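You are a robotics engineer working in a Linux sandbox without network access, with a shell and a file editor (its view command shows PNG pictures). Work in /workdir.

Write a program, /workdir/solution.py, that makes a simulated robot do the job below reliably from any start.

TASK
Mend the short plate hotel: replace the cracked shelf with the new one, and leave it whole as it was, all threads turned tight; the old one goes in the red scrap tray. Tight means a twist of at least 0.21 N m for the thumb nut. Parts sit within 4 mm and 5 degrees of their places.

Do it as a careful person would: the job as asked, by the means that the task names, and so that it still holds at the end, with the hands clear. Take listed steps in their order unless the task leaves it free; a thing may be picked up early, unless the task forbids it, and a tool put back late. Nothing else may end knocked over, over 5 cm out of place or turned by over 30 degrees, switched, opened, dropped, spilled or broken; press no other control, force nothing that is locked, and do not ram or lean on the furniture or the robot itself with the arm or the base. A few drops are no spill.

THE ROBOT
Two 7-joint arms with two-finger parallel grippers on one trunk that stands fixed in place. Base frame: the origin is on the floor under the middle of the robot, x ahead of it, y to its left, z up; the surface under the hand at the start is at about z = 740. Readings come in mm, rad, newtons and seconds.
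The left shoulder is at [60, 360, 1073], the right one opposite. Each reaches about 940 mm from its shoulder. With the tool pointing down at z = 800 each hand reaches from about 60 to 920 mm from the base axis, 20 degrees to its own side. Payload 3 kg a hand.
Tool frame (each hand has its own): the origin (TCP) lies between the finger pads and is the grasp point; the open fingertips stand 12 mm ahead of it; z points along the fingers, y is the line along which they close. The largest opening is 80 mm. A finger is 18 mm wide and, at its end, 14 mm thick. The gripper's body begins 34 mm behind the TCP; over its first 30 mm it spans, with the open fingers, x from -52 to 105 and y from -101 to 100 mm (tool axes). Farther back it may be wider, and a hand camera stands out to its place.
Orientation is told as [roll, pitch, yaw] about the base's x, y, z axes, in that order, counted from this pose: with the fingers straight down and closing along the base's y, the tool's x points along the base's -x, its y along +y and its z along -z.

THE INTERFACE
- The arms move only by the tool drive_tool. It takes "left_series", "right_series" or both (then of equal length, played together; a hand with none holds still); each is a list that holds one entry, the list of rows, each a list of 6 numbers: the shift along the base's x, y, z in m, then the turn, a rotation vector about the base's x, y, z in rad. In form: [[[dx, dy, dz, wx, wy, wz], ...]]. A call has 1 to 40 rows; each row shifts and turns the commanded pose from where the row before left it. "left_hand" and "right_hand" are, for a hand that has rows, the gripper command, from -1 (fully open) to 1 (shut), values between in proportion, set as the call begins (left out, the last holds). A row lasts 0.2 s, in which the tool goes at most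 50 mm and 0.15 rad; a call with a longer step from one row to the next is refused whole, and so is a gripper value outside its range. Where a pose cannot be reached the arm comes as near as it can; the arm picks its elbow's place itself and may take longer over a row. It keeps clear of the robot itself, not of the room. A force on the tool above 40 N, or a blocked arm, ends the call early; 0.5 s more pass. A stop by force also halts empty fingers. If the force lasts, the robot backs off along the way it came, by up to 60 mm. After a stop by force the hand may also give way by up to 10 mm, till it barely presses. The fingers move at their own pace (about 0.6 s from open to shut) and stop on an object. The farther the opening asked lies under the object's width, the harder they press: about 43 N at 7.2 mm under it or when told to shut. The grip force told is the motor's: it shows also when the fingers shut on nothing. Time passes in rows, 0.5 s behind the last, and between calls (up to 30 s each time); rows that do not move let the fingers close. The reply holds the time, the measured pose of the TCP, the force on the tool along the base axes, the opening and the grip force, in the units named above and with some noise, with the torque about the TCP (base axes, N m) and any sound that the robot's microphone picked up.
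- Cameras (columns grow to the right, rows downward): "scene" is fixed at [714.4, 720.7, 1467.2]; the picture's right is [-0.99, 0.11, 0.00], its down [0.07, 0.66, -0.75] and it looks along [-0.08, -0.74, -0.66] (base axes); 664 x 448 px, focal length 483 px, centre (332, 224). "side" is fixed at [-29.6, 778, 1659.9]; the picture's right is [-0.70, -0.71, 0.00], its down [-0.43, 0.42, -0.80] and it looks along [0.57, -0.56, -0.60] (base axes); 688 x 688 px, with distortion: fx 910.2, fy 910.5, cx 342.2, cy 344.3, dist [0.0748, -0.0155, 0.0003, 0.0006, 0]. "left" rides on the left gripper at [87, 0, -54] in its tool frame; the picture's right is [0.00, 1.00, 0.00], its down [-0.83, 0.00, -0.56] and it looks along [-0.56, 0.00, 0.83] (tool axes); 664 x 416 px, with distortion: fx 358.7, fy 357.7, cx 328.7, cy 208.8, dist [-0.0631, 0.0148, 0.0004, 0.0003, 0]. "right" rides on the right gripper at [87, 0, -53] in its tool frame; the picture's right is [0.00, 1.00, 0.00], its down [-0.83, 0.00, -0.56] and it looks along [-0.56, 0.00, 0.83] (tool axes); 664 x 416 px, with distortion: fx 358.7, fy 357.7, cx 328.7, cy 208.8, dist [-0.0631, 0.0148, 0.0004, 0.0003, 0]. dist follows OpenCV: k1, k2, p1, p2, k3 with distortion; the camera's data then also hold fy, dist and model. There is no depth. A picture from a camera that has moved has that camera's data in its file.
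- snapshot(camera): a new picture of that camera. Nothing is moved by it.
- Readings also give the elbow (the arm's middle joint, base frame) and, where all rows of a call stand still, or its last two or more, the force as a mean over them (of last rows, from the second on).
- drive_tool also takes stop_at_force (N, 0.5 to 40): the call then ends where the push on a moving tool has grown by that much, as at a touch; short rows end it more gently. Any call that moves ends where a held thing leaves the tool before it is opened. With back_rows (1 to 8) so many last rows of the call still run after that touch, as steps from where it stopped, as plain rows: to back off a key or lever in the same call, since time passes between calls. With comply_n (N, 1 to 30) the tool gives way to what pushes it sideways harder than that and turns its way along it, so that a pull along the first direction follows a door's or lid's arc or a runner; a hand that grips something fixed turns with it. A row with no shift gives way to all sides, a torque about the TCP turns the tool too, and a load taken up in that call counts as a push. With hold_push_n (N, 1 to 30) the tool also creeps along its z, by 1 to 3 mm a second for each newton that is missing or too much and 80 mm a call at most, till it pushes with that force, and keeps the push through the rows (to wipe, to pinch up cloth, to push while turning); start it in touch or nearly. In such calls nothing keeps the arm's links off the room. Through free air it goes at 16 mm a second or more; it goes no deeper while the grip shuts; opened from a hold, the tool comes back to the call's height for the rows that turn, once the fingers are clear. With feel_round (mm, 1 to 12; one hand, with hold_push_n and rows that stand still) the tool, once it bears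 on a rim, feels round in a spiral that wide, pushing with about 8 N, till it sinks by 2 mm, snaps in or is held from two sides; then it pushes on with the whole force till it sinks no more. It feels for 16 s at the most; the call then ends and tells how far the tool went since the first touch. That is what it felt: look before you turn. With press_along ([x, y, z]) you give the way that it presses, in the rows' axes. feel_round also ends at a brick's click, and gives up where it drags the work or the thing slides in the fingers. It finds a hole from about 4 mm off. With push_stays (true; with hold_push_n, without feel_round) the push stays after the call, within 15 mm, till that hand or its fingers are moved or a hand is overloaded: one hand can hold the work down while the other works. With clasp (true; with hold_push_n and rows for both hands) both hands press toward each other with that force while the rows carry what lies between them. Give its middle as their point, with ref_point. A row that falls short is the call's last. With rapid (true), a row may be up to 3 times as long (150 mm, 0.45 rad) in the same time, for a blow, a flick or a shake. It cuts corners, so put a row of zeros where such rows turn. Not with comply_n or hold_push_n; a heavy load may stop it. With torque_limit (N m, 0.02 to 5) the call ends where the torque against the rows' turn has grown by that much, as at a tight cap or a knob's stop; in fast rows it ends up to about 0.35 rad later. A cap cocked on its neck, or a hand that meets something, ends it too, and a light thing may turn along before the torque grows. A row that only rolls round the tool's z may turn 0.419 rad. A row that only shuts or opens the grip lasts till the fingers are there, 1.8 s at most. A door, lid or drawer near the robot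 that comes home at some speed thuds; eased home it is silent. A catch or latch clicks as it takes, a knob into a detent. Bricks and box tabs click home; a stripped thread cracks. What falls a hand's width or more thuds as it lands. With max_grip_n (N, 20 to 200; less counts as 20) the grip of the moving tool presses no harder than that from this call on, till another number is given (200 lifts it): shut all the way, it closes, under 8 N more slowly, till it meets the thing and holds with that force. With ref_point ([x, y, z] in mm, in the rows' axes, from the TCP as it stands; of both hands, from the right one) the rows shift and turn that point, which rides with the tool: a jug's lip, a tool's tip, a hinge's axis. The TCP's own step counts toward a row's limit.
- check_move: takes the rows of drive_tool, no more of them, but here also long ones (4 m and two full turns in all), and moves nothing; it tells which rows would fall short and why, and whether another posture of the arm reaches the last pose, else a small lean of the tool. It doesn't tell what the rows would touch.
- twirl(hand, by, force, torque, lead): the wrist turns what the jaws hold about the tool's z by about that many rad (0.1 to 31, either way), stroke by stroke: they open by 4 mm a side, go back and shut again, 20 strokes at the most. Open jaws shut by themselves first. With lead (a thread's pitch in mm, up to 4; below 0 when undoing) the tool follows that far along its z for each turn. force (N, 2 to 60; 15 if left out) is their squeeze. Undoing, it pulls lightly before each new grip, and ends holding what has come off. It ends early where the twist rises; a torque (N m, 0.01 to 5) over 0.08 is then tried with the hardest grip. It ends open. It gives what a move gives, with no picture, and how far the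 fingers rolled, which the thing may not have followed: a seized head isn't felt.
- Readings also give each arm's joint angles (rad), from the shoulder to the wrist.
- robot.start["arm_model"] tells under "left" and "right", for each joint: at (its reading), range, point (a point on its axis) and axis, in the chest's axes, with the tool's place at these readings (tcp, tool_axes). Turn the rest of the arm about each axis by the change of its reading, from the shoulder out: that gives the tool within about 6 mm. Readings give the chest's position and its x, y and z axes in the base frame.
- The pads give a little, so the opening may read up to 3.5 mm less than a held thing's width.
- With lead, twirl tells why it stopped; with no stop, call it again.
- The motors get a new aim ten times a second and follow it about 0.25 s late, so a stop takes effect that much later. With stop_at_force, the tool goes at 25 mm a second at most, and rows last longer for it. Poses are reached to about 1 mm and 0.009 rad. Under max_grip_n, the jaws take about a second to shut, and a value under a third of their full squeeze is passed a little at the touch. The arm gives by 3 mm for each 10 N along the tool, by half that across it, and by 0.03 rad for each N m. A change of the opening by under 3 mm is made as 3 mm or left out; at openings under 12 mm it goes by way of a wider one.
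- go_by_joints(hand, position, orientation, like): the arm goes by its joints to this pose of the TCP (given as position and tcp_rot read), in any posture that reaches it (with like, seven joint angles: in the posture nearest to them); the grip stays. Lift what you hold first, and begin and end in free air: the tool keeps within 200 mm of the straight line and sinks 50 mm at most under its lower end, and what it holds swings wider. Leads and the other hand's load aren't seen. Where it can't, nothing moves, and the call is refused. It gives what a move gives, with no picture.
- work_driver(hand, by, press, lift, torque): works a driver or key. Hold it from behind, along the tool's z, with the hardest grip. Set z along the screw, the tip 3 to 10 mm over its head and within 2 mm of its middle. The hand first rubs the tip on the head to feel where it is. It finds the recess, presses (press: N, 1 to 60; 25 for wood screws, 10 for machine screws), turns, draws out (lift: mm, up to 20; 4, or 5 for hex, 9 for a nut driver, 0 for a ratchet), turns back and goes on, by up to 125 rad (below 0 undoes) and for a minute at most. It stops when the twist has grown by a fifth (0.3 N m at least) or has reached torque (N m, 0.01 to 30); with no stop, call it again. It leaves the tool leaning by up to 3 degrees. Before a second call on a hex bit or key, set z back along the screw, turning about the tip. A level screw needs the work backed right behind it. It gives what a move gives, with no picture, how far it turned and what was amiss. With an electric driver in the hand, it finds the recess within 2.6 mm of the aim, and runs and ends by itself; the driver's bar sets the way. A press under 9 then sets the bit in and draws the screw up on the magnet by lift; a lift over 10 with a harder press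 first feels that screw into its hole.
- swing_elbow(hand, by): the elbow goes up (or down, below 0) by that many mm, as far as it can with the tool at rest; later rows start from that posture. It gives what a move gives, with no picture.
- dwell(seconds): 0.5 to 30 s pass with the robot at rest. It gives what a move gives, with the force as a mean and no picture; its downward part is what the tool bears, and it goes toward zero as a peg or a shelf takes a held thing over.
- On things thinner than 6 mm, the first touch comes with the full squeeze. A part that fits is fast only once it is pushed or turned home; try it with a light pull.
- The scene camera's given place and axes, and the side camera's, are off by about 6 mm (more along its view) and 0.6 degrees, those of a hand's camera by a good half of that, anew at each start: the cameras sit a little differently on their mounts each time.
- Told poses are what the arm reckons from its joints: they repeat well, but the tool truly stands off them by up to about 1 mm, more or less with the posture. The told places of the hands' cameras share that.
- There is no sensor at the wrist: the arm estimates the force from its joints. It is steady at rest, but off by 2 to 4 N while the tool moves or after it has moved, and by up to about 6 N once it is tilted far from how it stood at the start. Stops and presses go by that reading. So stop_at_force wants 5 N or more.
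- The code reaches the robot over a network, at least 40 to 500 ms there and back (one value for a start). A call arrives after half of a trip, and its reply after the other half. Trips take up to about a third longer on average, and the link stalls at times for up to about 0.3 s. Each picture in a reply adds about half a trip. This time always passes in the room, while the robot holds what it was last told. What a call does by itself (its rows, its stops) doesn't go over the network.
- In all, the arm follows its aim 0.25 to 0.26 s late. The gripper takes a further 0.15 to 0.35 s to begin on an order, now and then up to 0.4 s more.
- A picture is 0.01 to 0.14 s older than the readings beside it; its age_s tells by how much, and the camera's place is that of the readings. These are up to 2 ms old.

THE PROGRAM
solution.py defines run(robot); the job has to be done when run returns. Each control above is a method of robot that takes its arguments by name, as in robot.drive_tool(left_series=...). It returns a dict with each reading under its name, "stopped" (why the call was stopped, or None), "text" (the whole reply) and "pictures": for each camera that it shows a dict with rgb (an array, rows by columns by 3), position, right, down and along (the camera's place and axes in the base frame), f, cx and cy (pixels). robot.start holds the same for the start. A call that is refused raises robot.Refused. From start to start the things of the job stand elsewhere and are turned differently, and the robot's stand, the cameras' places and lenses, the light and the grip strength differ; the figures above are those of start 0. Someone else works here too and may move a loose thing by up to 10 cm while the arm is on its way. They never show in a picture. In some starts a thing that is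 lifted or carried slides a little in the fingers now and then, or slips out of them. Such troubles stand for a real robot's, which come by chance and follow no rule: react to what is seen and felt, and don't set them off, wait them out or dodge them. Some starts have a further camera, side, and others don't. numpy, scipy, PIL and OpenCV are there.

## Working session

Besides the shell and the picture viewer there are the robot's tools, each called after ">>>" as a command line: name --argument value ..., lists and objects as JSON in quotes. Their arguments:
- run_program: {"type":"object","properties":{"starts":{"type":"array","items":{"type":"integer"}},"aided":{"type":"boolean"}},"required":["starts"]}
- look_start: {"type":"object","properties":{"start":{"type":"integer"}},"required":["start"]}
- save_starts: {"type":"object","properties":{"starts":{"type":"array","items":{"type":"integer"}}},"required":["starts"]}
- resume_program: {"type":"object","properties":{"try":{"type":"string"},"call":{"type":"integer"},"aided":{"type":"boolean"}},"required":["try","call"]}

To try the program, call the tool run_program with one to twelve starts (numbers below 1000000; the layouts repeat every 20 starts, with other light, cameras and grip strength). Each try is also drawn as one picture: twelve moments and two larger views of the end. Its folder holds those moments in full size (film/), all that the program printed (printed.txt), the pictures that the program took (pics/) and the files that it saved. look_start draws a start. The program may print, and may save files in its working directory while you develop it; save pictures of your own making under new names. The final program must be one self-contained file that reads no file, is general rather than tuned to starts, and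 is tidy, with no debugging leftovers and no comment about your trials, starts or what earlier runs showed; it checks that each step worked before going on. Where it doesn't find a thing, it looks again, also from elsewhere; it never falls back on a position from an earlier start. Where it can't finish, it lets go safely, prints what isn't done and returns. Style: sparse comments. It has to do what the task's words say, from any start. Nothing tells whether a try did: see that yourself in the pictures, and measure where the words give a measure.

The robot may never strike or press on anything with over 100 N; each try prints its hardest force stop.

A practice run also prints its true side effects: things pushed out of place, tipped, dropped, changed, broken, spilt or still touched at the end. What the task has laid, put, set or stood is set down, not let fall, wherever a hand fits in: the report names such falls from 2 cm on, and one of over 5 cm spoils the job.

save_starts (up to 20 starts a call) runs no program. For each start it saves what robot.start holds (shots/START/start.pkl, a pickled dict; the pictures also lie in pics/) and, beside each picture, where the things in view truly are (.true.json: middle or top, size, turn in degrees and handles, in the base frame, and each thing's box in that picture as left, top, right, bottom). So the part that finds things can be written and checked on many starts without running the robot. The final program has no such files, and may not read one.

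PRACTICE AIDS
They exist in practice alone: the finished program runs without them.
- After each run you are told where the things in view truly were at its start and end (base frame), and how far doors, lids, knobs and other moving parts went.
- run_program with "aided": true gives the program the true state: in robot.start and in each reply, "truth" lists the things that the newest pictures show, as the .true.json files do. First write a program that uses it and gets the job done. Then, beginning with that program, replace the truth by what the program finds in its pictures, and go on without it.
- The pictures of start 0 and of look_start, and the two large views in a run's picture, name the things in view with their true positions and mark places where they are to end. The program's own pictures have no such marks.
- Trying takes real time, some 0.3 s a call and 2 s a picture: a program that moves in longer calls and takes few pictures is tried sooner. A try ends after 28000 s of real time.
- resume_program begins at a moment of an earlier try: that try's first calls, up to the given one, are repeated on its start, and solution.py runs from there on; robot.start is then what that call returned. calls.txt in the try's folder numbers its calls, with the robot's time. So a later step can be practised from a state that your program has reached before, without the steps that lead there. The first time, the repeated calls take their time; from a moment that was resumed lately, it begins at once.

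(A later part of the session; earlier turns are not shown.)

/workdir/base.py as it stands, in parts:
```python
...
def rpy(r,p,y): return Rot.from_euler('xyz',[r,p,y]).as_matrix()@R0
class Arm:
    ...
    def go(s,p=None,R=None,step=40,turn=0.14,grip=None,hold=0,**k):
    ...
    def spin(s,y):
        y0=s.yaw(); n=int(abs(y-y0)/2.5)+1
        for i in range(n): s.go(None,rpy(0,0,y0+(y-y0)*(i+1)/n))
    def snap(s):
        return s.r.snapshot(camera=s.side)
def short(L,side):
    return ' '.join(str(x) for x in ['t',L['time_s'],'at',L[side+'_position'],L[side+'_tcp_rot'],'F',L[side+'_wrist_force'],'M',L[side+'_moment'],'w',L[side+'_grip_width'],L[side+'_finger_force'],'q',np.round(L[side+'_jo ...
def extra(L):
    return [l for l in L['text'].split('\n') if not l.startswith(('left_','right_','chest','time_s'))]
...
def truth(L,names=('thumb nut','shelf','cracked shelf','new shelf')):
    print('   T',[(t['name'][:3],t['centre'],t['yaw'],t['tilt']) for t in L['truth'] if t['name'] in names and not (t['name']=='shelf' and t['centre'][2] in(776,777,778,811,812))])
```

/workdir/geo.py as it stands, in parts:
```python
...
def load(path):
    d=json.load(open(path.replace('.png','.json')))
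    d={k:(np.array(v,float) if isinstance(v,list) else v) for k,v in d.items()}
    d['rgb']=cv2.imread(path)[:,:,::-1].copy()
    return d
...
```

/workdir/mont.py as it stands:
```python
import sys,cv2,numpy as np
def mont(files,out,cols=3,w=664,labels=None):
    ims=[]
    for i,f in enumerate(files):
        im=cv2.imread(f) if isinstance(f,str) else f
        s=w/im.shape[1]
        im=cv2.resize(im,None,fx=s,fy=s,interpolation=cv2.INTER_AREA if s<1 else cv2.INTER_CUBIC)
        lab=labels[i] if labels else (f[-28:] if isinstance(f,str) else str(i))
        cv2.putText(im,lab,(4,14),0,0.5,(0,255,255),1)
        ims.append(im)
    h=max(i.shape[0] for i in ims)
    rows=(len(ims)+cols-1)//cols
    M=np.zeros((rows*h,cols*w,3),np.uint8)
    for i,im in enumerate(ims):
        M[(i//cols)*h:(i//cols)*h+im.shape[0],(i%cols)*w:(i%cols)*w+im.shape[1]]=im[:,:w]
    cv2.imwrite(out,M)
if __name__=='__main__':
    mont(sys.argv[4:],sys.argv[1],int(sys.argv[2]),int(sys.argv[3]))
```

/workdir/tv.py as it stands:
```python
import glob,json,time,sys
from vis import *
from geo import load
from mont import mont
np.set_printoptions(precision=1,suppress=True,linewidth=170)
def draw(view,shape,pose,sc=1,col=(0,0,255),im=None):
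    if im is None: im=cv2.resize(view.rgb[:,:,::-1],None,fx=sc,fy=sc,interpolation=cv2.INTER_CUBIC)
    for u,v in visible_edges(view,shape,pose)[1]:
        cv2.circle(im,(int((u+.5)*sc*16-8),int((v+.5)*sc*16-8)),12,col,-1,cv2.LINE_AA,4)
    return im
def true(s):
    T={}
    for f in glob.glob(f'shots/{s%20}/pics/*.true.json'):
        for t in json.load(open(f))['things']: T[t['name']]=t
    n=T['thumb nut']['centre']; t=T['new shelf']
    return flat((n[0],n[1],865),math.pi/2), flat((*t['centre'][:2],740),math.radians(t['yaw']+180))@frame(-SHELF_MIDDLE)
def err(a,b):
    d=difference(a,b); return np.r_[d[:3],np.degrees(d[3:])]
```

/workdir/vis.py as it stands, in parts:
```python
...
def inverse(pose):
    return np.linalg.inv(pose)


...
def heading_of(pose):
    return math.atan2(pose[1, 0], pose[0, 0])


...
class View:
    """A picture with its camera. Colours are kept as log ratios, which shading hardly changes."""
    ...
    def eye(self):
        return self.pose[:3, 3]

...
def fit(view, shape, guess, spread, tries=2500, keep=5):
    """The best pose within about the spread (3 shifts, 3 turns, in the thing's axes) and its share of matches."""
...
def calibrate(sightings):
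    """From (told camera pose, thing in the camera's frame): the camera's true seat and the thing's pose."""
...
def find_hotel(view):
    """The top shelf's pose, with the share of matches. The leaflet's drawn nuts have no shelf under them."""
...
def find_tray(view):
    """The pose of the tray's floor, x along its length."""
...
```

```bash
cd /workdir; ls runs/006_start1/pics runs/004_start0/pics | grep png | tr '\n' ' '; python3 mont.py v/a.png 2 664 start0/pics/000_scene.png start0/pics/000_right.png runs/004_start0/pics/020_right.png runs/004_start0/pics/045_right.png; cat solution.py; cat runs/004_start0/printed.txt | cut -c1-260 | head -80
```

```text
000_left.png 000_right.png 000_scene.png 000_side.png 003_right.png 006_right.png 008_right.png 010_right.png 014_right.png 017_right.png 020_right.png 022_right.png 028_right.png 031_right.png 033_right.png 037_right.png 039_right.png 040_scene.png 041_side.png 043_right.png 045_right.png 047_right.png 049_right.png 052_right.png 055_left.png 000_left.png 000_right.png 000_scene.png 000_side.png 002_left.png 004_right.png 007_right.png 009_right.png 012_right.png 014_right.png 017_right.png 019_left.png 020_scene.png import math, time
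import numpy as np, cv2
from scipy.spatial.transform import Rotation as Rot
R0=np.diag([-1.,1.,-1.])
def rpy(r,p,y): return Rot.from_euler('xyz',[r,p,y]).as_matrix()@R0
class Arm:
    def __init__(s,robot,side):
        s.r=robot; s.side=side; s.last=robot.start
        s.sync()
    def sync(s):
        s.p=np.array(s.last[s.side+'_position'],float); s.R=rpy(*s.last[s.side+'_tcp_rot'])
    def go(s,p=None,R=None,step=40,turn=0.14,grip=None,hold=0,**k):
        p=s.p if p is None else np.array(p,float); R=s.R if R is None else R
        w=Rot.from_matrix(R@s.R.T).as_rotvec(); d=p-s.p
        n=max(1,int(math.ceil(max(np.linalg.norm(d)/step,np.linalg.norm(w)/turn))))
        rows=[list(d/n/1000)+list(w/n)]*n+[[0]*6]*hold
        while rows:
            a={s.side+'_series':[rows[:40]]}; rows=rows[40:]
            if grip is not None: a[s.side+'_hand']=grip
            s.last=s.r.drive_tool(**a,**k)
            if s.last['stopped']: break
        s.p=p; s.R=R
        L=s.last
        print(s.side,'t',L['time_s'],'want',p.round(1),'at',L[s.side+'_position'],L[s.side+'_tcp_rot'],'F',L[s.side+'_wrist_force'],'M',L[s.side+'_moment'],'w',L[s.side+'_grip_width'],L[s.side+'_finger_force'],'q',np.round(L[s.side+'_joint angles'],2).tolist(),'elb',L[s.side+'_elbow'][1],L['stopped'])
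        if L['stopped']: s.sync()
        if L['stopped'] and 'stop_at_force' not in k and 'torque_limit' not in k: raise SystemError('stopped')
        return L
    def yaw(s):
        q=s.last[s.side+'_joint angles']; g=(q[0]+q[2]-q[6])*(1 if s.side=='right' else -1)
        y=math.atan2(-s.R[0,1],s.R[1,1])
        return y+2*math.pi*round((g-y)/2/math.pi)
    def spin(s,y):
        y0=s.yaw(); n=int(abs(y-y0)/2.5)+1
        for i in range(n): s.go(None,rpy(0,0,y0+(y-y0)*(i+1)/n))
    def snap(s):
        return s.r.snapshot(camera=s.side)
def short(L,side):
    return ' '.join(str(x) for x in ['t',L['time_s'],'at',L[side+'_position'],L[side+'_tcp_rot'],'F',L[side+'_wrist_force'],'M',L[side+'_moment'],'w',L[side+'_grip_width'],L[side+'_finger_force'],'q',np.round(L[side+'_joint angles'],2).tolist(),'elb',L[side+'_elbow'][1],L['stopped']])
def extra(L):
    return [l for l in L['text'].split('\n') if not l.startswith(('left_','right_','chest','time_s'))]
def tilted(heading,tilt):
    # heading: direction from block to fork
    return Rot.from_euler('z',heading+math.pi).as_matrix()@Rot.from_euler('y',tilt).as_matrix()@R0

def truth(L,names=('thumb nut','shelf','cracked shelf','new shelf')):
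    print('   T',[(t['name'][:3],t['centre'],t['yaw'],t['tilt']) for t in L['truth'] if t['name'] in names and not (t['name']=='shelf' and t['centre'][2] in(776,777,778,811,812))])
def run(robot):
    global print
    print=lambda *a: None
    R=Arm(robot,'right'); L=Arm(robot,'left')
    T={t['name']:t for t in robot.start['truth']}
    n=np.array(T['thumb nut']['centre'])+np.r_[np.random.uniform(-3,3,2),0]
    s=T['new shelf']; a=math.radians(s['yaw']); b=np.array(s['centre'])+84*np.array([math.cos(a),math.sin(a),0])
    L.go([n[0]-120,n[1]+370,1080],hold=1); L.snap()
    R.go([n[0]-20,n[1]+20,1050],rpy(0,0,0),hold=1); R.snap()
    R.go([n[0],n[1],965],rpy(0,0,1.5),hold=1); R.snap()
    R.go([n[0],n[1],965],rpy(0,0,0.2),hold=1); R.snap()
    R.go([n[0],n[1],965],rpy(0,0,-1.1),hold=1); R.snap()
    R.go([n[0],n[1]-35,945],tilted(math.pi/2,0.75),hold=1); R.snap()
    R.go([n[0]-60,n[1]-170,1000],rpy(0,0,0),hold=1); R.snap()
    L.go([s['centre'][0],s['centre'][1]+10,930],hold=1); L.snap()
    robot.snapshot(camera='scene')
left t 1.9 want [ 500.  450. 1150.] at [500.2, 450.1, 1150.0] [-0.002, -0.002, -0.002] F [1.2, 0.6, 2.0] M [-0.19, 0.09, 0.05] w 79.9 0.1 q [-0.02, -0.35, -0.16, 2.23, -0.05, 1.25, -0.16] elb 372.0 None
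right t 4.3 want [ 675. -105.  970.] at [674.9, -105.6, 971.1] [0.005, -0.002, 1.202] F [1.0, 0.6, 0.6] M [-0.01, 0.18, 0.04] w 79.9 0.1 q [0.24, 0.46, 0.17, 1.7, -0.08, 0.99, -0.76] elb -295.0 None
right t 6.9 want [ 675. -105.  970.] at [675.0, -105.2, 970.8] [-0.002, 0.0, -0.001] F [0.5, 0.4, 1.3] M [-0.05, 0.05, 0.08] w 79.9 0.0 q [0.4, 0.45, -0.01, 1.7, 0.0, 0.99, 0.39] elb -278.0 None
right t 9.4 want [ 675. -105.  970.] at [675.2, -105.1, 970.3] [0.0, 0.0, -1.101] F [0.0, 1.5, 0.0] M [-0.2, 0.01, -0.08] w 79.9 0.1 q [0.54, 0.46, -0.17, 1.7, 0.09, 0.99, 1.44] elb -263.0 None
right t 11.8 want [ 675. -105.  914.] at [675.1, -105.5, 914.5] [0.0, 0.0, -1.097] F [1.3, 0.7, 0.8] M [-0.06, 0.23, 0.07] w 79.9 0.0 q [0.53, 0.53, -0.16, 1.74, 0.1, 0.88, 1.43] elb -253.9 None
t 86.4 at [674.6, -104.8, 918.8] [0.0, 0.009, -2.138] F [0.9, 0.8, 2.4] M [-0.13, 0.13, 0.22] w 48.5 0.0 q [-0.26, 0.67, 0.76, 1.72, -0.54, 0.96, -3.43] elb -366.0 None ['fingers rolled: -17.802', 'strokes: 6']
   T [('new', [735.0, 245.0, 757.0], 100.0, 0), ('she', [675.0, -21.0, 881.0], -90.0, 1), ('thu', [675.0, -105.0, 913.0], -150.0, 0), ('cra', [675.0, -21.0, 846.0], -90.0, 1)]
t 150.7 at [674.6, -104.6, 922.5] [-0.012, 0.011, -2.131] F [0.5, 0.3, 0.8] M [-0.27, 0.15, -0.09] w 48.5 0.0 q [-0.26, 0.68, 0.78, 1.71, -0.54, 0.98, -3.44] elb -368.2 None ['fingers rolled: -12.566', 'strokes: 5']
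   T [('new', [735.0, 245.0, 757.0], 100.0, 0), ('she', [675.0, -21.0, 881.0], -90.0, 1), ('thu', [675.0, -105.0, 916.0], -149.0, 0), ('cra', [675.0, -21.0, 846.0], -90.0, 1)]
t 198.2 at [673.9, -105.5, 930.0] [-0.005, 0.009, -2.133] F [0.8, 0.3, -0.5] M [-0.09, 0.24, -0.02] w 31.4 21.0 q [-0.27, 0.66, 0.78, 1.72, -0.53, 0.99, -3.44] elb -367.9 it has come off its thread and is still held ['fingers rolled: -9.425', 'strokes: 4', 'st
   T [('new', [735.0, 245.0, 757.0], 100.0, 0), ('she', [675.0, -21.0, 881.0], -90.0, 1), ('thu', [674.0, -105.0, 922.0], 31.0, 1), ('cra', [675.0, -21.0, 846.0], -90.0, 1)]
right t 200.2 want [ 673.9 -105.5  960. ] at [674.0, -105.2, 960.3] [-0.005, 0.009, -2.133] F [1.9, 0.7, 0.1] M [-0.27, 0.38, 0.09] w 31.1 42.0 q [-0.28, 0.62, 0.81, 1.7, -0.5, 1.04, -3.46] elb -367.0 None
right t 204.1 want [ 673.9 -105.5  960. ] at [674.4, -105.9, 960.4] [0.0, -0.002, 2.081] F [0.9, 0.2, 0.6] M [0.15, 0.22, 0.43] w 31.1 41.6 q [0.0, 0.51, 0.46, 1.71, -0.26, 0.98, -1.53] elb -323.9 None
right t 207.7 want [ 673.9 -105.5  960. ] at [674.0, -105.5, 960.2] [0.002, -0.004, 0.011] F [1.1, 0.5, 0.2] M [0.02, 0.1, 0.26] w 31.1 41.7 q [0.28, 0.46, 0.12, 1.72, -0.07, 0.96, 0.42] elb -289.9 None
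right t 209.6 want [ 540. -300.  950.] at [540.1, -300.9, 949.7] [0.0, -0.002, 0.004] F [0.0, 1.3, -0.5] M [-0.29, 0.16, 0.02] w 31.1 41.5 q [0.09, -0.01, 0.03, 2.43, -0.0, 0.72, 0.12] elb -350.0 None
right t 211.2 want [ 540. -300.  770.] at [540.3, -299.8, 770.6] [-0.002, -0.002, 0.004] F [0.9, 0.5, 1.7] M [0.0, 0.23, 0.04] w 31.1 41.4 q [0.1, 0.44, 0.02, 2.42, -0.03, 0.28, 0.15] elb -337.0 None
right t 213.9 want [ 540. -300.  745.] at [540.8, -300.5, 757.7] [-0.002, -0.002, 0.004] F [1.0, 0.2, 1.1] M [-0.24, 0.01, 0.14] w 31.1 41.3 q [0.1, 0.48, 0.02, 2.4, -0.04, 0.25, 0.15] elb -335.8 stopped in row 9 (right hand): the force on the tool changed by 
right t 216.3 want [ 540.8 -300.5  757.7] at [540.8, -300.5, 757.6] [-0.002, -0.002, 0.004] F [1.1, 0.2, 1.1] M [-0.23, 0.01, 0.14] w 79.5 0.1 q [0.1, 0.48, 0.02, 2.4, -0.04, 0.25, 0.15] elb -335.8 None
right t 217.6 want [ 540. -300.  830.] at [539.5, -299.8, 828.8] [0.0, -0.003, 0.002] F [0.1, 0.6, -0.4] M [-0.01, 0.15, 0.16] w 79.5 0.1 q [0.09, 0.27, 0.03, 2.46, -0.02, 0.41, 0.14] elb -341.9 None
   T [('new', [735.0, 245.0, 757.0], 100.0, 0), ('she', [675.0, -21.0, 881.0], -90.0, 1), ('thu', [541.0, -301.0, 749.0], 154.0, 0), ('cra', [675.0, -21.0, 846.0], -90.0, 1)]
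right t 219.2 want [ 540. -300.  980.] at [539.2, -300.3, 979.4] [-0.002, -0.002, 0.004] F [1.4, 1.6, 1.2] M [-0.17, 0.18, -0.16] w 79.5 0.1 q [0.09, -0.07, 0.04, 2.41, 0.0, 0.8, 0.12] elb -352.0 None
right t 221.1 want [ 675. -105.  960.] at [674.5, -104.1, 960.1] [-0.004, 0.0, 0.002] F [0.2, -0.1, 1.8] M [-0.04, 0.07, -0.07] w 79.5 0.0 q [0.28, 0.47, 0.14, 1.71, -0.08, 0.97, 0.44] elb -289.9 None
right t 224.6 want [ 675. -135.  925.] at [674.3, -135.2, 925.1] [-0.009, 0.749, -1.585] F [-0.4, -0.8, 0.2] M [-0.17, 0.1, -0.05] w 79.5 0.0 q [0.03, 0.48, 0.2, 1.89, 0.92, 0.85, 1.13] elb -336.0 None
right t 228.2 want [ 675. -105.  887.] at [674.2, -104.7, 886.9] [-0.007, 0.747, -1.579] F [0.9, -0.9, 0.0] M [-0.11, -0.01, 0.17] w 79.5 0.1 q [0.07, 0.57, 0.22, 1.85, 0.95, 0.77, 1.11] elb -325.0 None
right t 231.3 want [ 675. -105.  887.] at [674.2, -104.7, 887.0] [-0.009, 0.745, -1.579] F [1.5, -0.5, 0.4] M [-0.21, 0.0, 0.17] w 35.9 43.2 q [0.07, 0.57, 0.22, 1.85, 0.94, 0.77, 1.11] elb -325.0 None
   T [('new', [735.0, 245.0, 757.0], 100.0, 0), ('she', [675.0, -21.0, 881.0], -90.0, 1), ('thu', [541.0, -301.0, 749.0], 154.0, 0), ('cra', [675.0, -21.0, 846.0], -90.0, 1)]
right t 234.0 want [ 675. -105.  907.] at [674.3, -104.3, 906.7] [-0.006, 0.75, -1.578] F [0.3, -0.5, -1.6] M [-0.11, 0.07, -0.04] w 35.9 43.5 q [0.07, 0.53, 0.22, 1.86, 0.94, 0.79, 1.13] elb -326.0 None
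   T [('new', [735.0, 245.0, 757.0], 100.0, 0), ('she', [675.0, -21.0, 901.0], -90.0, 1), ('thu', [541.0, -301.0, 749.0], 154.0, 0), ('cra', [675.0, -21.0, 846.0], -90.0, 1)]
right t 236.6 want [ 675. -105.  927.] at [674.1, -104.1, 927.5] [-0.006, 0.75, -1.578] F [1.2, 0.4, -1.0] M [-0.3, 0.23, 0.16] w 35.9 43.0 q [0.07, 0.49, 0.22, 1.86, 0.92, 0.82, 1.17] elb -326.9 None
   T [('new', [735.0, 245.0, 757.0], 100.0, 0), ('she', [675.0, -20.0, 922.0], -90.0, 1), ('thu', [541.0, -301.0, 749.0], 154.0, 0), ('cra', [675.0, -21.0, 846.0], -90.0, 1)]
right t 239.5 want [ 675. -105.  950.] at [674.9, -104.7, 950.4] [-0.006, 0.75, -1.578] F [0.7, -0.3, -1.2] M [-0.18, 0.21, 0.19] w 35.9 43.2 q [0.07, 0.46, 0.21, 1.86, 0.9, 0.85, 1.2] elb -327.9 None
   T [('new', [735.0, 245.0, 757.0], 100.0, 0), ('she', [675.0, -21.0, 945.0], -90.0, 1), ('thu', [541.0, -301.0, 749.0], 154.0, 0), ('cra', [675.0, -21.0, 846.0], -90.0, 1)]
left t 242.1 want [ 450.  150. 1000.] at [449.7, 149.9, 999.8] [0.004, 0.0, 0.0] F [1.5, 0.5, 0.1] M [-0.13, 0.09, 0.08] w 79.9 0.1 q [0.22, -0.22, 0.27, 2.51, 0.08, 0.85, 0.44] elb 336.8 None
left t 244.5 want [480.  50. 960.] at [480.1, 49.9, 960.4] [0.0, -0.598, -0.799] F [-0.3, 1.5, 0.0] M [-0.27, 0.0, -0.02] w 79.9 0.0 q [0.64, 0.03, 0.16, 2.52, 1.25, -0.0, -1.25] elb 295.9 None
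```

View /workdir/v/a.png

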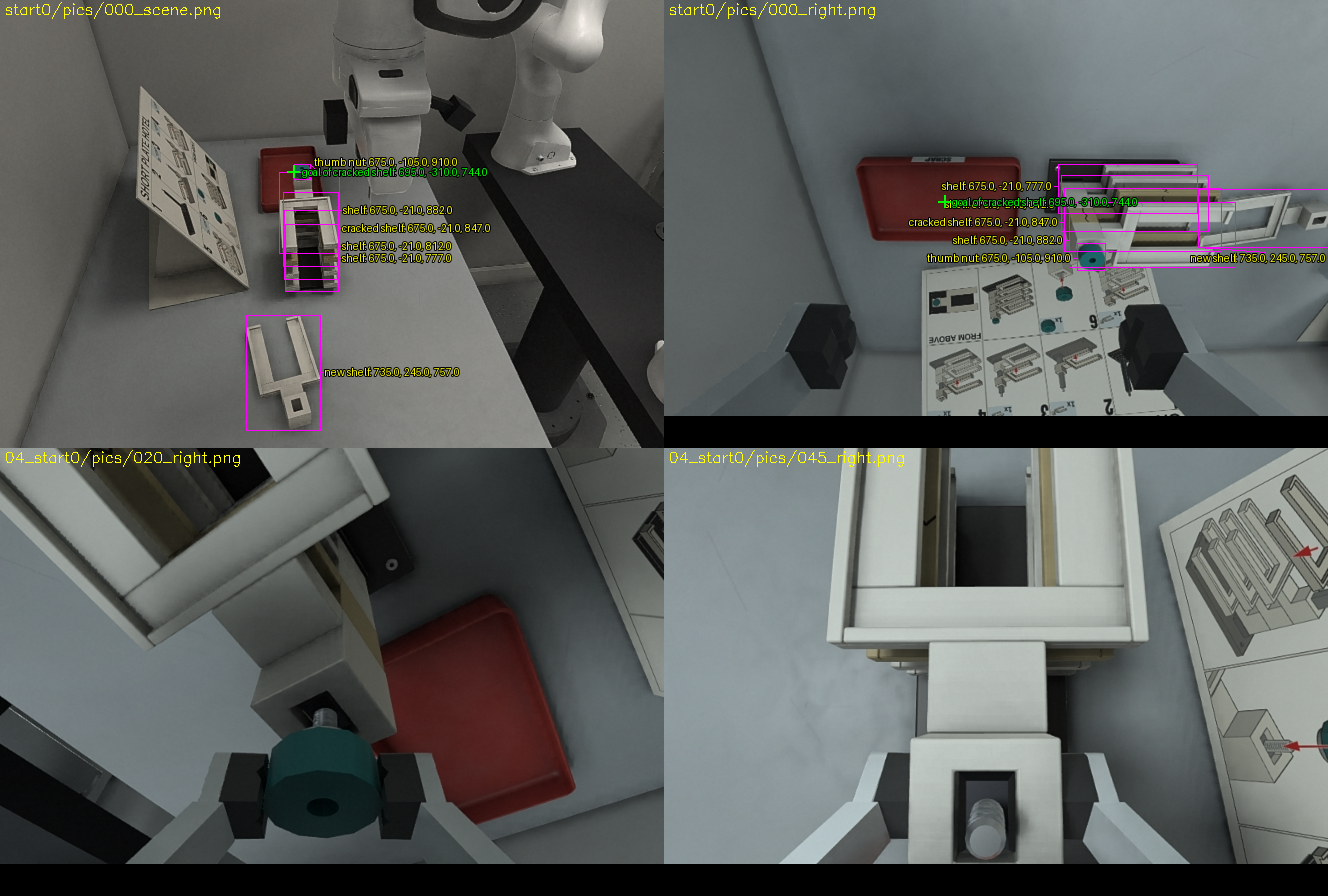

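```bash
cd /workdir; cat runs/006_start1/pics/007_right.json; echo; cat runs/006_start1/calls.txt | cut -c1-150 | head -30
cat > t2.py <<'E'
from tv import *
ims=[]
for s in (1,4,5,9,10,13,16,17):
    fs=sorted(glob.glob(f'runs/006_start{s}/pics/*_right.png'))
    H,N=true(s)
    v=View(load(fs[1])); p,q=find_hotel(v)
    print(s,'survey',round(q,2),err(H,p))
    S=[]
    for f in fs[2:6]:
        v=View(load(f)); t=time.time()
        p2,q=fit(v,hotel_shape,p,np.array([5,5,5,.015,.015,.02]))
        print('   ',round(q,2),err(H,p2),round(time.time()-t,2))
        S.append((v.told,inverse(v.pose)@p2))
        if s in(1,13): ims.append(draw(v,hotel_shape,p2))
    for sel in ([0,1,2,3],[0,1,3],[0,2,3]):
        m,T,r=calibrate([S[i] for i in sel])
        print('  cal',err(np.eye(4),m),'hotel',err(H,T),round(r,1))
    tv=View(load(fs[6]),m); tr=find_tray(tv)
    print('  tray',None if tr is None else (tr[:3,3]-H[:3,3],round(math.degrees(heading_of(tr)),1)))
mont(ims,'v/a.png',2,664)
E
python3 t2.py
```

```text
{"position": [766.6, -193.8, 1018.6], "right": [-0.9973, 0.0726, -0.0012], "down": [0.0595, 0.8257, 0.561], "along": [0.0417, 0.5595, -0.8278], "f": 358.7, "cx": 328.7, "cy": 208.8, "fy": 357.7, "dist": [-0.0631, 0.0148, 0.0004, 0.0003, 0], "model": "radial", "age_s": 0.031}
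1 1.8 s drive_tool
2 1.9 s snapshot
3 4.4 s drive_tool
4 4.5 s snapshot
5 7.5 s drive_tool
6 7.6 s snapshot
7 10.4 s drive_tool
8 10.5 s snapshot
9 13.3 s drive_tool
10 13.4 s snapshot
11 15.7 s drive_tool
12 15.8 s snapshot
13 19.2 s drive_tool
14 19.3 s snapshot
15 21.1 s drive_tool
16 21.2 s snapshot
17 21.4 s snapshot
1 survey 0.8 [ 0.7 -1.2 -2.1  0.1  0.1  0.2]
    0.75 [ 1.6  0.1 -2.3 -0.2 -0.   0. ] 0.23
    0.68 [ 1.  -0.3 -1.1  0.3  0.2  0.2] 0.18
    0.58 [ 0.9 -0.9 -0.9  0.4  0.5 -0.1] 0.14
    0.85 [ 1.2 -1.  -2.   0.5 -0.2 -0.1] 0.14
  cal [-1.1 -0.2 -0.2 -0.   0.2  0.1] hotel [ 1.1 -0.3 -1.4  0.2 -0.  -0. ] 2.1
  cal [-1.1 -0.1 -0.9 -0.1  0.2  0.1] hotel [ 0.9 -0.3 -1.1  0.2 -0.1 -0. ] 1.8
  cal [-1.3 -0.1 -0.3  0.   0.2  0.1] hotel [ 1.2 -0.4 -1.7  0.2  0.  -0.1] 2.3
  tray (array([  20.8, -205. , -121. ]), 90.0)
4 survey 0.8 [ 4.5 -5.1 -1.6  0.6 -0.3  0.5]
    0.75 [ 7.3  4.2 -1.8  0.4  0.2  0.4] 0.17
    0.68 [ 5.2 -4.4 -0.6  0.9 -0.1  0.5] 0.17
    0.57 [-3.  -5.2 -0.2  0.6  0.1  0.2] 0.14
    0.85 [-3.5 -3.4 -6.2 -0.1 -0.9  0.1] 0.14
  cal [-3.1 -6.5 -3.  -0.4 -0.2  0.2] hotel [ 1.   0.8 -1.7  0.4 -0.1 -0. ] 2.3
  cal [-3.2 -6.5 -4.1 -0.5 -0.2  0.1] hotel [ 0.6  0.8 -1.   0.2 -0.3  0.2] 2.1
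  cal [-3.4 -6.1 -3.  -0.2 -0.2  0.2] hotel [ 1.   0.8 -2.2  0.3 -0.  -0.1] 3.3
  tray (array([  18., -204., -121.]), 90.0)
5 survey 0.74 [ 3.2 -4.8 -3.7  0.3 -0.6 -0. ]
    0.72 [ 5.9  2.5 -4.   0.3  0.  -0.2] 0.16
    0.65 [ 3.6 -3.8 -2.5  0.6 -0.5 -0.1] 0.17
    0.56 [-2.3 -4.3 -1.9 -0.   0.2 -0.4] 0.14
    0.81 [-1.1 -2.3 -6.   0.1 -0.5 -0.6] 0.14
  cal [-1.9 -3.3 -4.  -0.1 -0.2 -0.1] hotel [ 1.   0.2 -1.2  0.2 -0.1 -0.4] 2.7
  cal [-1.9 -3.1 -5.2 -0.2 -0.2  0. ] hotel [ 0.5  0.4 -0.4  0.3 -0.3 -0.4] 1.9
  cal [-2.2 -3.1 -4.  -0.  -0.1 -0. ] hotel [ 1.   0.2 -1.6  0.1 -0.  -0.4] 3.1
  tray (array([  20.5, -204.6, -121. ]), 89.7)
9 survey 0.76 [ 1.9  2.3 -3.6  0.4 -0.4  0.8]
    0.74 [-0.1  1.4 -3.1  0.3 -0.   0.5] 0.18
    0.69 [ 1.2  2.8 -2.7  0.8 -0.3  0.8] 0.18
    0.56 [ 3.4  1.2 -2.   0.4 -0.2  0.6] 0.14
    0.84 [ 4.5  0.  -1.3 -0.2 -0.6  0.4] 0.14
  cal [ 0.2  1.8 -0.5 -0.2 -0.2  0.2] hotel [ 1.6  0.7 -1.   0.3 -0.2  0.4] 1.8
  cal [ 0.3  1.8 -1.2 -0.3 -0.2  0.1] hotel [ 1.4  0.8 -0.4  0.2 -0.3  0.4] 0.8
  cal [-0.   1.9 -0.4 -0.2 -0.2  0.2] hotel [ 1.7  0.7 -1.1  0.2 -0.2  0.3] 1.9
  tray (array([  19.5, -202.9, -121. ]), 90.0)
10 survey 0.77 [ 2.6  2.5 -2.5  0.2 -0.4  0.1]
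    0.71 [-1.5  2.3 -2.4  0.  -0.1 -0.2] 0.17
    0.67 [ 2.   3.4 -1.2  0.5 -0.1  0. ] 0.17
    0.53 [ 5.   0.1 -0.6  0.8 -0.8  0. ] 0.15
    0.82 [ 4.2 -1.5  0.4  0.6 -0.5 -0.3] 0.15
  cal [-2.2  2.2  0.7 -0.2  0.1  0.1] hotel [ 1.3  0.3 -0.5  0.4 -0.4 -0.2] 2.2
  cal [-2.2  2.7 -0.1 -0.2  0.1  0.1] hotel [ 0.9  0.4  0.1  0.3 -0.3 -0.2] 1.5
  cal [-2.3  2.2  0.8 -0.3  0.1  0.1] hotel [ 1.4  0.4 -0.7  0.4 -0.4 -0.2] 2.7
  tray (array([  20.8, -204.3, -121. ]), 89.7)
13 survey 0.78 [ 0.3  3.4  5.5  0.2 -0.2  0.2]
    0.75 [-3.   0.5  5.7 -0.1 -0.1 -0. ] 0.17
    0.67 [-0.1  3.8  6.5  0.4  0.1  0.2] 0.18
    0.53 [ 4.6  1.6  7.   0.7 -0.1 -0. ] 0.15
    0.86 [-1.  -0.9  7.   0.3 -0.4  0. ] 0.15
  cal [-0.8 -1.   7.8 -0.1  0.1  0.3] hotel [ 0.8 -0.1 -0.5  0.3 -0.2 -0.2] 1.7
  cal [-1.  -0.6  6.3 -0.2  0.1  0.1] hotel [ 0.2 -0.1  0.8  0.2 -0.2 -0. ] 1.1
  cal [-1.  -1.   7.9 -0.1  0.2  0.3] hotel [ 0.9 -0.1 -0.7  0.2 -0.2 -0.2] 1.9
  tray (array([  20.2, -205. , -121. ]), 89.8)
16 survey 0.8 [ 2.5  0.4 -4.1  0.3 -0.5 -0. ]
    0.74 [ 0.5  2.3 -4.   0.4 -0.1 -0.2] 0.21
    0.7 [ 2.1  0.8 -3.5  0.7 -0.4  0. ] 0.2
    0.57 [ 1.8 -1.6 -2.7  0.5 -0.6 -0.2] 0.16
    0.87 [ 2.7 -2.3 -3.1  0.1 -0.5 -0.4] 0.16
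  cal [-1.5  1.1 -2.2 -0.2 -0.2  0.1] hotel [ 0.6  0.1 -0.9  0.4 -0.3 -0.3] 2.2
  cal [-1.5  1.3 -2.6 -0.2 -0.2  0. ] hotel [ 0.4  0.1 -0.6  0.3 -0.3 -0.3] 0.8
  cal [-1.7  1.  -2.1 -0.2 -0.2  0.1] hotel [ 0.7  0.1 -1.   0.4 -0.3 -0.4] 2.4
  tray (array([  20., -205., -121.]), 89.6)
17 survey 0.71 [ 1.9 -6.7 -3.6  0.  -0.5  0.1]
    0.66 [ 7.4  2.4 -3.2  0.3 -0.4 -0.3] 0.18
    0.62 [ 3.3 -5.3 -2.4  0.3 -0.4  0. ] 0.17
    0.55 [-4.4 -4.  -2.   0.4 -0.1 -0.2] 0.14
    0.77 [-3.6 -1.  -7.1  0.4 -0.2 -0.5] 0.14
  cal [-1.8 -4.6 -4.5  0.1 -0.   0. ] hotel [ 0.5  0.9 -1.7  0.4 -0.3 -0.3] 1.6
  cal [-1.7 -4.5 -5.1  0.1 -0.   0. ] hotel [ 0.3  1.  -1.3  0.4 -0.3 -0.3] 1.1
  cal [-1.9 -4.7 -4.4  0.1 -0.   0. ] hotel [ 0.6  0.9 -2.   0.4 -0.3 -0.4] 1.9
  tray (array([  18.7, -205.1, -121. ]), 89.7)
```

```bash
cd /workdir; cat runs/004_start0/calls.txt | head -36 | tr '\n' ';'
cat > exp1.py <<'E'
def run(robot):
    R=Arm(robot,'right')
    R.go([674.6,-105,960]); R.spin(0.); R.go(hold=2); R.snap()
    R.go([675,-105,935],hold=2)
    L=R.go([675,-105,915],step=1.5,stop_at_force=5); truth(L,('thumb nut',))
    L=robot.dwell(seconds=0.5); print(short(L,'right'))
    for i in range(5):
        L=robot.twirl(hand='right',by=31 if i else 3,lead=1.25,force=20,torque=0.3)
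        print(short(L,'right')); print(extra(L)); 
        S=R.snap(); truth(S,('thumb nut',))
        if L['stopped']: break
E
cat base.py exp1.py > solution.py
```

```text
1 1.9 s drive_tool;2 4.3 s drive_tool;3 4.4 s snapshot;4 6.9 s drive_tool;5 7.1 s snapshot;6 9.4 s drive_tool;7 9.5 s snapshot;8 11.8 s drive_tool;9 12.0 s snapshot;10 86.4 s twirl;11 86.6 s snapshot;12 150.7 s twirl;13 150.8 s snapshot;14 198.2 s twirl;15 198.3 s snapshot;16 200.2 s drive_tool;17 200.4 s snapshot;18 204.1 s drive_tool;19 207.7 s drive_tool;20 209.6 s drive_tool;21 211.2 s drive_tool;22 211.4 s snapshot;23 213.9 s drive_tool;24 216.3 s drive_tool;25 216.5 s snapshot;26 217.6 s drive_tool;27 217.7 s snapshot;28 219.2 s drive_tool;29 221.1 s drive_tool;30 221.2 s snapshot;31 224.6 s drive_tool;32 224.7 s snapshot;33 224.9 s snapshot;34 225.1 s snapshot;35 228.2 s drive_tool;36 228.4 s snapshot;
```

>>> resume_program --try "004_start0" --call 19 --aided true

```text
start 0: the program ran to its end; ended at 391 s after 15 calls; force stops 0; side effects: none; picture: runs/007_start0/film.png
truly, at the start (base frame, mm): shelf middle [675.0, -21.0, 777.0], turned -90.0 degrees; shelf middle [675.0, -21.0, 812.0], turned -90.0 degrees; new shelf middle [735.0, 245.0, 757.0], turned 100.0 degrees; shelf middle [675.0, -21.0, 882.0], turned -90.0 degrees; thumb nut middle [675.0, -105.0, 910.0], turned -90.0 degrees; cracked shelf middle [675.0, -21.0, 847.0], turned -90.0 degrees; scrap top [695.0, -310.0, 744.0], turned -90.0 degrees; blue well insert middle [640.0, 420.0, 753.0], turned -90.0 degrees; green well insert middle [715.0, 420.0, 753.0], turned -90.0 degrees
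truly, at the end (base frame, mm): shelf middle [675.0, -21.0, 777.0], turned -90.0 degrees; shelf middle [675.0, -21.0, 812.0], turned -90.0 degrees; new shelf middle [735.0, 245.0, 757.0], turned 100.0 degrees; shelf middle [675.0, -21.0, 882.0], turned -90.0 degrees; thumb nut middle [675.0, -105.0, 910.0], turned 169.0 degrees; cracked shelf middle [675.0, -21.0, 847.0], turned -90.0 degrees; scrap top [695.0, -310.0, 744.0], turned -90.0 degrees; leaflet middle [926.0, -141.0, 873.0], turned -81.0 degrees; red scrap tray middle [695.0, -310.0, 755.0], turned -90.0 degrees; blue well insert middle [640.0, 420.0, 753.0], turned -90.0 degrees; green well insert middle [640.0, 492.0, 753.0], turned -90.0 degrees; yellow well insert middle [640.0, 565.0, 753.0], turned -90.0 degrees
9, 959.9] [0.002, -0.002, 0.002] F [1.0, 0.8, -0.5] M [-0.09, 0.25, 0.08] w 31.1 41.6 q [0.29, 0.46, 0.12, 1.72, -0.07, 0.96, 0.43] elb -289.9 None
right t 209.4 want [ 674.6 -105.   960. ] at [674.3, -104.8, 959.8] [-0.007, -0.002, -0.007] F [0.9, 0.5, 0.0] M [-0.07, 0.17, -0.01] w 31.1 41.7 q [0.29, 0.47, 0.12, 1.71, -0.07, 0.96, 0.45] elb -289.0 None
right t 210.7 want [ 674.6 -105.   960. ] at [674.2, -104.9, 959.8] [-0.007, -0.002, -0.007] F [0.7, 0.5, -0.1] M [-0.05, 0.16, -0.01] w 31.1 41.6 q [0.29, 0.47, 0.12, 1.71, -0.07, 0.96, 0.45] elb -289.0 None
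right t 212.2 want [ 675. -105.  935.] at [675.0, -104.7, 934.8] [-0.007, -0.002, -0.007] F [1.0, 0.8, 0.1] M [-0.17, 0.11, 0.05] w 31.1 41.8 q [0.29, 0.5, 0.12, 1.73, -0.08, 0.92, 0.45] elb -285.8 None
right t 214.8 want [ 675. -105.  915.] at [674.9, -105.0, 924.9] [-0.005, -0.002, -0.007] F [1.7, 0.6, 1.6] M [-0.23, 0.28, 0.14] w 31.1 41.5 q [0.29, 0.52, 0.12, 1.74, -0.08, 0.9, 0.45] elb -285.2 stopped in row 10 (right hand): the force on the tool changed by as much as was asked; the commanded pose now lies on the row's line, as far along as the tool got
   T [('thu', [675.0, -105.0, 917.0], 154.0, 0)]
t 215.9 at [674.9, -105.0, 924.9] [-0.005, -0.002, -0.007] F [1.7, 0.4, 1.4] M [-0.23, 0.28, 0.14] w 31.1 41.6 q [0.29, 0.52, 0.12, 1.74, -0.08, 0.9, 0.45] elb -285.2 None
t 232.5 at [674.4, -104.9, 924.2] [-0.005, 0.002, -0.921] F [-0.2, 0.9, 0.6] M [0.08, 0.14, 0.22] w 48.5 0.1 q [0.43, 0.52, -0.04, 1.73, 0.03, 0.9, 1.3] elb -267.9 None
['fingers rolled: 3.002', 'strokes: 2']
   T [('thu', [675.0, -105.0, 916.0], -19.0, 0)]
t 297.9 at [674.6, -105.2, 920.8] [0.003, 0.007, -1.463] F [0.8, 0.7, 1.2] M [0.02, 0.13, 0.02] w 48.5 0.1 q [0.53, 0.52, -0.16, 1.74, 0.11, 0.88, 1.79] elb -256.0 None
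['fingers rolled: 16.232', 'strokes: 6']
   T [('thu', [675.0, -105.0, 913.0], 133.0, 0)]
t 363.8 at [674.8, -105.3, 917.5] [0.005, -0.004, -1.478] F [0.5, 2.1, -0.4] M [-0.31, 0.04, -0.04] w 48.1 0.2 q [0.55, 0.53, -0.18, 1.74, 0.11, 0.88, 1.81] elb -252.9 None
['fingers rolled: 15.708', 'strokes: 6']
   T [('thu', [675.0, -105.0, 910.0], -46.0, 0)]
t 390.9 at [674.5, -104.9, 917.3] [-0.002, -0.007, 0.063] F [0.3, 0.2, 0.9] M [-0.1, 0.15, 0.05] w 48.8 0.1 q [0.32, 0.52, 0.09, 1.75, -0.06, 0.87, 0.37] elb -281.9 the twist at the wrist rose to the torque asked for
['fingers rolled: 2.321', 'strokes: 3', 'stopped: the twist at the wrist rose to the torque asked for']
   T [('thu', [675.0, -105.0, 910.0], 169.0, 0)]
```

```bash
cd /workdir; ls runs; cat runs/007_start0/printed.txt | cut -c1-300 | tail -22; ls runs/007_start0/pics | grep png
```

```text
002_start0
003_start0
004_start0
005_start0
006_start1
006_start10
006_start13
006_start16
006_start17
006_start4
006_start5
006_start9
007_start0
right t 208.6 want [ 674.6 -105.   960. ] at [674.2, -104.9, 959.9] [0.002, -0.002, 0.002] F [1.0, 0.8, -0.5] M [-0.09, 0.25, 0.08] w 31.1 41.6 q [0.29, 0.46, 0.12, 1.72, -0.07, 0.96, 0.43] elb -289.9 None
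right t 209.4 want [ 674.6 -105.   960. ] at [674.3, -104.8, 959.8] [-0.007, -0.002, -0.007] F [0.9, 0.5, 0.0] M [-0.07, 0.17, -0.01] w 31.1 41.7 q [0.29, 0.47, 0.12, 1.71, -0.07, 0.96, 0.45] elb -289.0 None
right t 210.7 want [ 674.6 -105.   960. ] at [674.2, -104.9, 959.8] [-0.007, -0.002, -0.007] F [0.7, 0.5, -0.1] M [-0.05, 0.16, -0.01] w 31.1 41.6 q [0.29, 0.47, 0.12, 1.71, -0.07, 0.96, 0.45] elb -289.0 None
right t 212.2 want [ 675. -105.  935.] at [675.0, -104.7, 934.8] [-0.007, -0.002, -0.007] F [1.0, 0.8, 0.1] M [-0.17, 0.11, 0.05] w 31.1 41.8 q [0.29, 0.5, 0.12, 1.73, -0.08, 0.92, 0.45] elb -285.8 None
right t 214.8 want [ 675. -105.  915.] at [674.9, -105.0, 924.9] [-0.005, -0.002, -0.007] F [1.7, 0.6, 1.6] M [-0.23, 0.28, 0.14] w 31.1 41.5 q [0.29, 0.52, 0.12, 1.74, -0.08, 0.9, 0.45] elb -285.2 stopped in row 10 (right hand): the force on the tool changed by as much as was asked; the commanded p
   T [('thu', [675.0, -105.0, 917.0], 154.0, 0)]
t 215.9 at [674.9, -105.0, 924.9] [-0.005, -0.002, -0.007] F [1.7, 0.4, 1.4] M [-0.23, 0.28, 0.14] w 31.1 41.6 q [0.29, 0.52, 0.12, 1.74, -0.08, 0.9, 0.45] elb -285.2 None
t 232.5 at [674.4, -104.9, 924.2] [-0.005, 0.002, -0.921] F [-0.2, 0.9, 0.6] M [0.08, 0.14, 0.22] w 48.5 0.1 q [0.43, 0.52, -0.04, 1.73, 0.03, 0.9, 1.3] elb -267.9 None
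['fingers rolled: 3.002', 'strokes: 2']
   T [('thu', [675.0, -105.0, 916.0], -19.0, 0)]
t 297.9 at [674.6, -105.2, 920.8] [0.003, 0.007, -1.463] F [0.8, 0.7, 1.2] M [0.02, 0.13, 0.02] w 48.5 0.1 q [0.53, 0.52, -0.16, 1.74, 0.11, 0.88, 1.79] elb -256.0 None
['fingers rolled: 16.232', 'strokes: 6']
   T [('thu', [675.0, -105.0, 913.0], 133.0, 0)]
t 363.8 at [674.8, -105.3, 917.5] [0.005, -0.004, -1.478] F [0.5, 2.1, -0.4] M [-0.31, 0.04, -0.04] w 48.1 0.2 q [0.55, 0.53, -0.18, 1.74, 0.11, 0.88, 1.81] elb -252.9 None
['fingers rolled: 15.708', 'strokes: 6']
   T [('thu', [675.0, -105.0, 910.0], -46.0, 0)]
t 390.9 at [674.5, -104.9, 917.3] [-0.002, -0.007, 0.063] F [0.3, 0.2, 0.9] M [-0.1, 0.15, 0.05] w 48.8 0.1 q [0.32, 0.52, 0.09, 1.75, -0.06, 0.87, 0.37] elb -281.9 the twist at the wrist rose to the torque asked for
['fingers rolled: 2.321', 'strokes: 3', 'stopped: the twist at the wrist rose to the torque asked for']
   T [('thu', [675.0, -105.0, 910.0], 169.0, 0)]
030_right.png
036_right.png
039_right.png
042_right.png
045_right.png
```

```bash
cd /workdir; tail -16 runs/007_start0/calls.txt | tr '\n' ';'
cat > exp1.py <<'E'
def run(robot):
    R=Arm(robot,'right')
    S=R.snap(); print([t for t in S['truth'] if t['name']=='thumb nut'])
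    R.go([675,-105,914],rpy(0,0,0.6),hold=2)
    R.go(grip=1,hold=6)
    for i in range(44):
        L=R.go(None,rpy(0,0,0.6-0.04*(i+1)),hold=3)
        S=R.snap(); n=[t for t in S['truth'] if t['name']=='thumb nut']
        print('    nut',n[0]['yaw'] if n else None, [l for l in extra(L) if 'sound' in l or 'hear' in l or 'crack' in l])
E
cat base.py exp1.py > solution.py
```

```text
19 207.7 s drive_tool;20 208.6 s drive_tool;21 209.4 s drive_tool;22 210.7 s drive_tool;23 210.8 s snapshot;24 212.2 s drive_tool;25 214.8 s drive_tool;26 215.9 s dwell;27 232.5 s twirl;28 232.7 s snapshot;29 297.9 s twirl;30 298.1 s snapshot;31 363.8 s twirl;32 364.0 s snapshot;33 390.9 s twirl;34 391.1 s snapshot;
```

>>> resume_program --try "007_start0" --call 32 --aided true

```text
start 0: the program ran to its end; ended at 444 s after 91 calls; force stops 0; side effects: ht nut is still touched; picture: runs/008_start0/film.png
truly, at the start (base frame, mm): shelf middle [675.0, -21.0, 777.0], turned -90.0 degrees; shelf middle [675.0, -21.0, 812.0], turned -90.0 degrees; new shelf middle [735.0, 245.0, 757.0], turned 100.0 degrees; shelf middle [675.0, -21.0, 882.0], turned -90.0 degrees; thumb nut middle [675.0, -105.0, 910.0], turned -90.0 degrees; cracked shelf middle [675.0, -21.0, 847.0], turned -90.0 degrees; scrap top [695.0, -310.0, 744.0], turned -90.0 degrees; blue well insert middle [640.0, 420.0, 753.0], turned -90.0 degrees; green well insert middle [715.0, 420.0, 753.0], turned -90.0 degrees
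truly, at the end (base frame, mm): shelf middle [675.0, -21.0, 777.0], turned -90.0 degrees; shelf middle [675.0, -21.0, 812.0], turned -90.0 degrees; new shelf middle [735.0, 245.0, 757.0], turned 100.0 degrees; shelf middle [675.0, -21.0, 882.0], turned -90.0 degrees; thumb nut middle [675.0, -105.0, 910.0], turned -142.0 degrees; cracked shelf middle [675.0, -21.0, 847.0], turned -90.0 degrees; scrap top [695.0, -310.0, 744.0], turned -90.0 degrees; leaflet middle [926.0, -141.0, 873.0], turned -81.0 degrees; red scrap tray middle [695.0, -310.0, 755.0], turned -90.0 degrees; blue well insert middle [640.0, 420.0, 753.0], turned -90.0 degrees; green well insert middle [640.0, 492.0, 753.0], turned -90.0 degrees; yellow well insert middle [640.0, 565.0, 753.0], turned -90.0 degrees
 43.2 q [0.44, 0.53, -0.04, 1.73, 0.02, 0.89, 1.09] elb -266.0 None
    nut -117.0 []
right t 427.3 want [ 675. -105.  914.] at [674.3, -104.5, 914.3] [-0.008, 0.0, -0.749] F [3.3, 6.2, 0.4] M [-0.46, 0.31, 0.02] w 30.3 42.7 q [0.44, 0.53, -0.05, 1.74, 0.03, 0.88, 1.13] elb -265.0 None
    nut -119.0 []
right t 429.0 want [ 675. -105.  914.] at [674.3, -104.5, 914.3] [-0.011, 0.0, -0.796] F [2.0, 4.1, 0.6] M [-0.28, 0.26, 0.1] w 30.3 43.2 q [0.45, 0.53, -0.06, 1.74, 0.04, 0.89, 1.17] elb -265.1 None
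    nut -122.0 []
right t 430.6 want [ 675. -105.  914.] at [674.3, -104.5, 914.3] [-0.009, 0.0, -0.831] F [3.2, 4.3, 0.4] M [-0.3, 0.32, 0.09] w 30.3 43.2 q [0.45, 0.53, -0.06, 1.74, 0.04, 0.88, 1.2] elb -263.9 None
    nut -124.0 []
right t 432.3 want [ 675. -105.  914.] at [674.4, -104.5, 914.3] [-0.008, 0.002, -0.875] F [3.8, 5.0, -0.4] M [-0.49, 0.04, 0.07] w 30.3 42.7 q [0.46, 0.53, -0.07, 1.73, 0.04, 0.89, 1.24] elb -263.2 None
    nut -126.0 []
right t 434.0 want [ 675. -105.  914.] at [674.5, -104.5, 914.3] [-0.009, 0.002, -0.909] F [3.1, 5.9, -0.1] M [-0.6, 0.36, 0.07] w 30.3 43.2 q [0.46, 0.53, -0.08, 1.73, 0.05, 0.89, 1.27] elb -263.2 None
    nut -128.0 []
right t 435.6 want [ 675. -105.  914.] at [674.5, -104.5, 914.3] [-0.009, 0.002, -0.955] F [3.7, 5.2, 0.8] M [-0.44, 0.41, 0.22] w 30.3 42.9 q [0.47, 0.53, -0.09, 1.74, 0.05, 0.89, 1.31] elb -262.0 None
    nut -131.0 []
right t 437.3 want [ 675. -105.  914.] at [674.5, -104.5, 914.3] [-0.009, 0.0, -0.995] F [4.4, 4.0, 0.4] M [-0.32, 0.38, 0.1] w 30.3 43.2 q [0.48, 0.53, -0.09, 1.74, 0.06, 0.89, 1.35] elb -261.0 None
    nut -133.0 []
right t 438.9 want [ 675. -105.  914.] at [674.5, -104.5, 914.2] [-0.009, 0.002, -1.033] F [4.6, 4.4, 0.6] M [-0.39, 0.43, 0.12] w 30.3 42.7 q [0.48, 0.53, -0.1, 1.74, 0.06, 0.89, 1.39] elb -260.1 None
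    nut -135.0 []
right t 440.6 want [ 675. -105.  914.] at [674.6, -104.5, 914.2] [-0.011, 0.002, -1.075] F [4.8, 5.0, 0.7] M [-0.46, 0.54, 0.12] w 30.3 43.3 q [0.48, 0.53, -0.1, 1.73, 0.07, 0.89, 1.43] elb -260.1 None
    nut -137.0 []
right t 442.2 want [ 675. -105.  914.] at [674.6, -104.5, 914.2] [-0.01, 0.004, -1.112] F [3.7, 5.4, 1.0] M [-0.54, 0.39, 0.18] w 30.3 43.8 q [0.49, 0.53, -0.11, 1.73, 0.08, 0.89, 1.46] elb -258.8 None
    nut -139.0 []
right t 443.9 want [ 675. -105.  914.] at [674.6, -104.5, 914.2] [-0.01, 0.005, -1.155] F [5.9, 5.5, 0.7] M [-0.37, 0.47, 0.19] w 30.3 43.1 q [0.5, 0.53, -0.12, 1.73, 0.08, 0.89, 1.5] elb -257.8 None
    nut -142.0 []
```

```bash
cd /workdir; head -1 runs/008_start0/printed.txt | cut -c1-400; grep -o 'M \[[^]]*\]' runs/008_start0/printed.txt | awk -F, '{printf "%s", $3}'; tail -2 runs/008_start0/calls.txt
cat > exp1.py <<'E'
def run(robot):
    global print
    P=print; print=lambda *a: None
    R=Arm(robot,'right')
    R.go(grip=-0.5,hold=5); R.go([675,-105,914],rpy(0,0,1.2),hold=2)
    R.go(grip=1,hold=6)
    a=1.2; out=[]
    for i in range(34):
        a-=0.15 if i<4 else 0.05
        L=R.go(None,rpy(0,0,a),hold=3)
        S=R.snap(); n=[t for t in S['truth'] if t['name']=='thumb nut']
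        out.append(f"{math.degrees(L['right_tcp_rot'][2]):.0f}:{n[0]['yaw']:.0f}:{L['right_moment'][2]}"+''.join(extra(L)))
    P(' | '.join(out))
E
cat base.py exp1.py > solution.py
```

```text
[{'name': 'thumb nut', 'centre': [675.0, -105.0, 910.0], 'size': [32.0, 32.0, 19.0], 'yaw': -46.0, 'tilt': 0, 'foot_top_z': [901.0, 920.0]}]
 0.01] 0.01] -0.01] -0.08] -0.09] -0.06] -0.17] -0.14] -0.15] -0.03] -0.07] 0.1] 0.1] 0.1] 0.11] -0.04] 0.07] 0.1] 0.01] 0.04] 0.03] 0.08] 0.03] -0.04] 0.07] 0.12] 0.06] -0.09] -0.09] 0.16] 0.12] 0.04] -0.17] -0.02] -0.13] 0.02] 0.1] 0.09] 0.07] 0.07] 0.22] 0.1] 0.12] 0.12] 0.18] 0.19]122 443.9 s drive_tool
123 444.0 s snapshot
```

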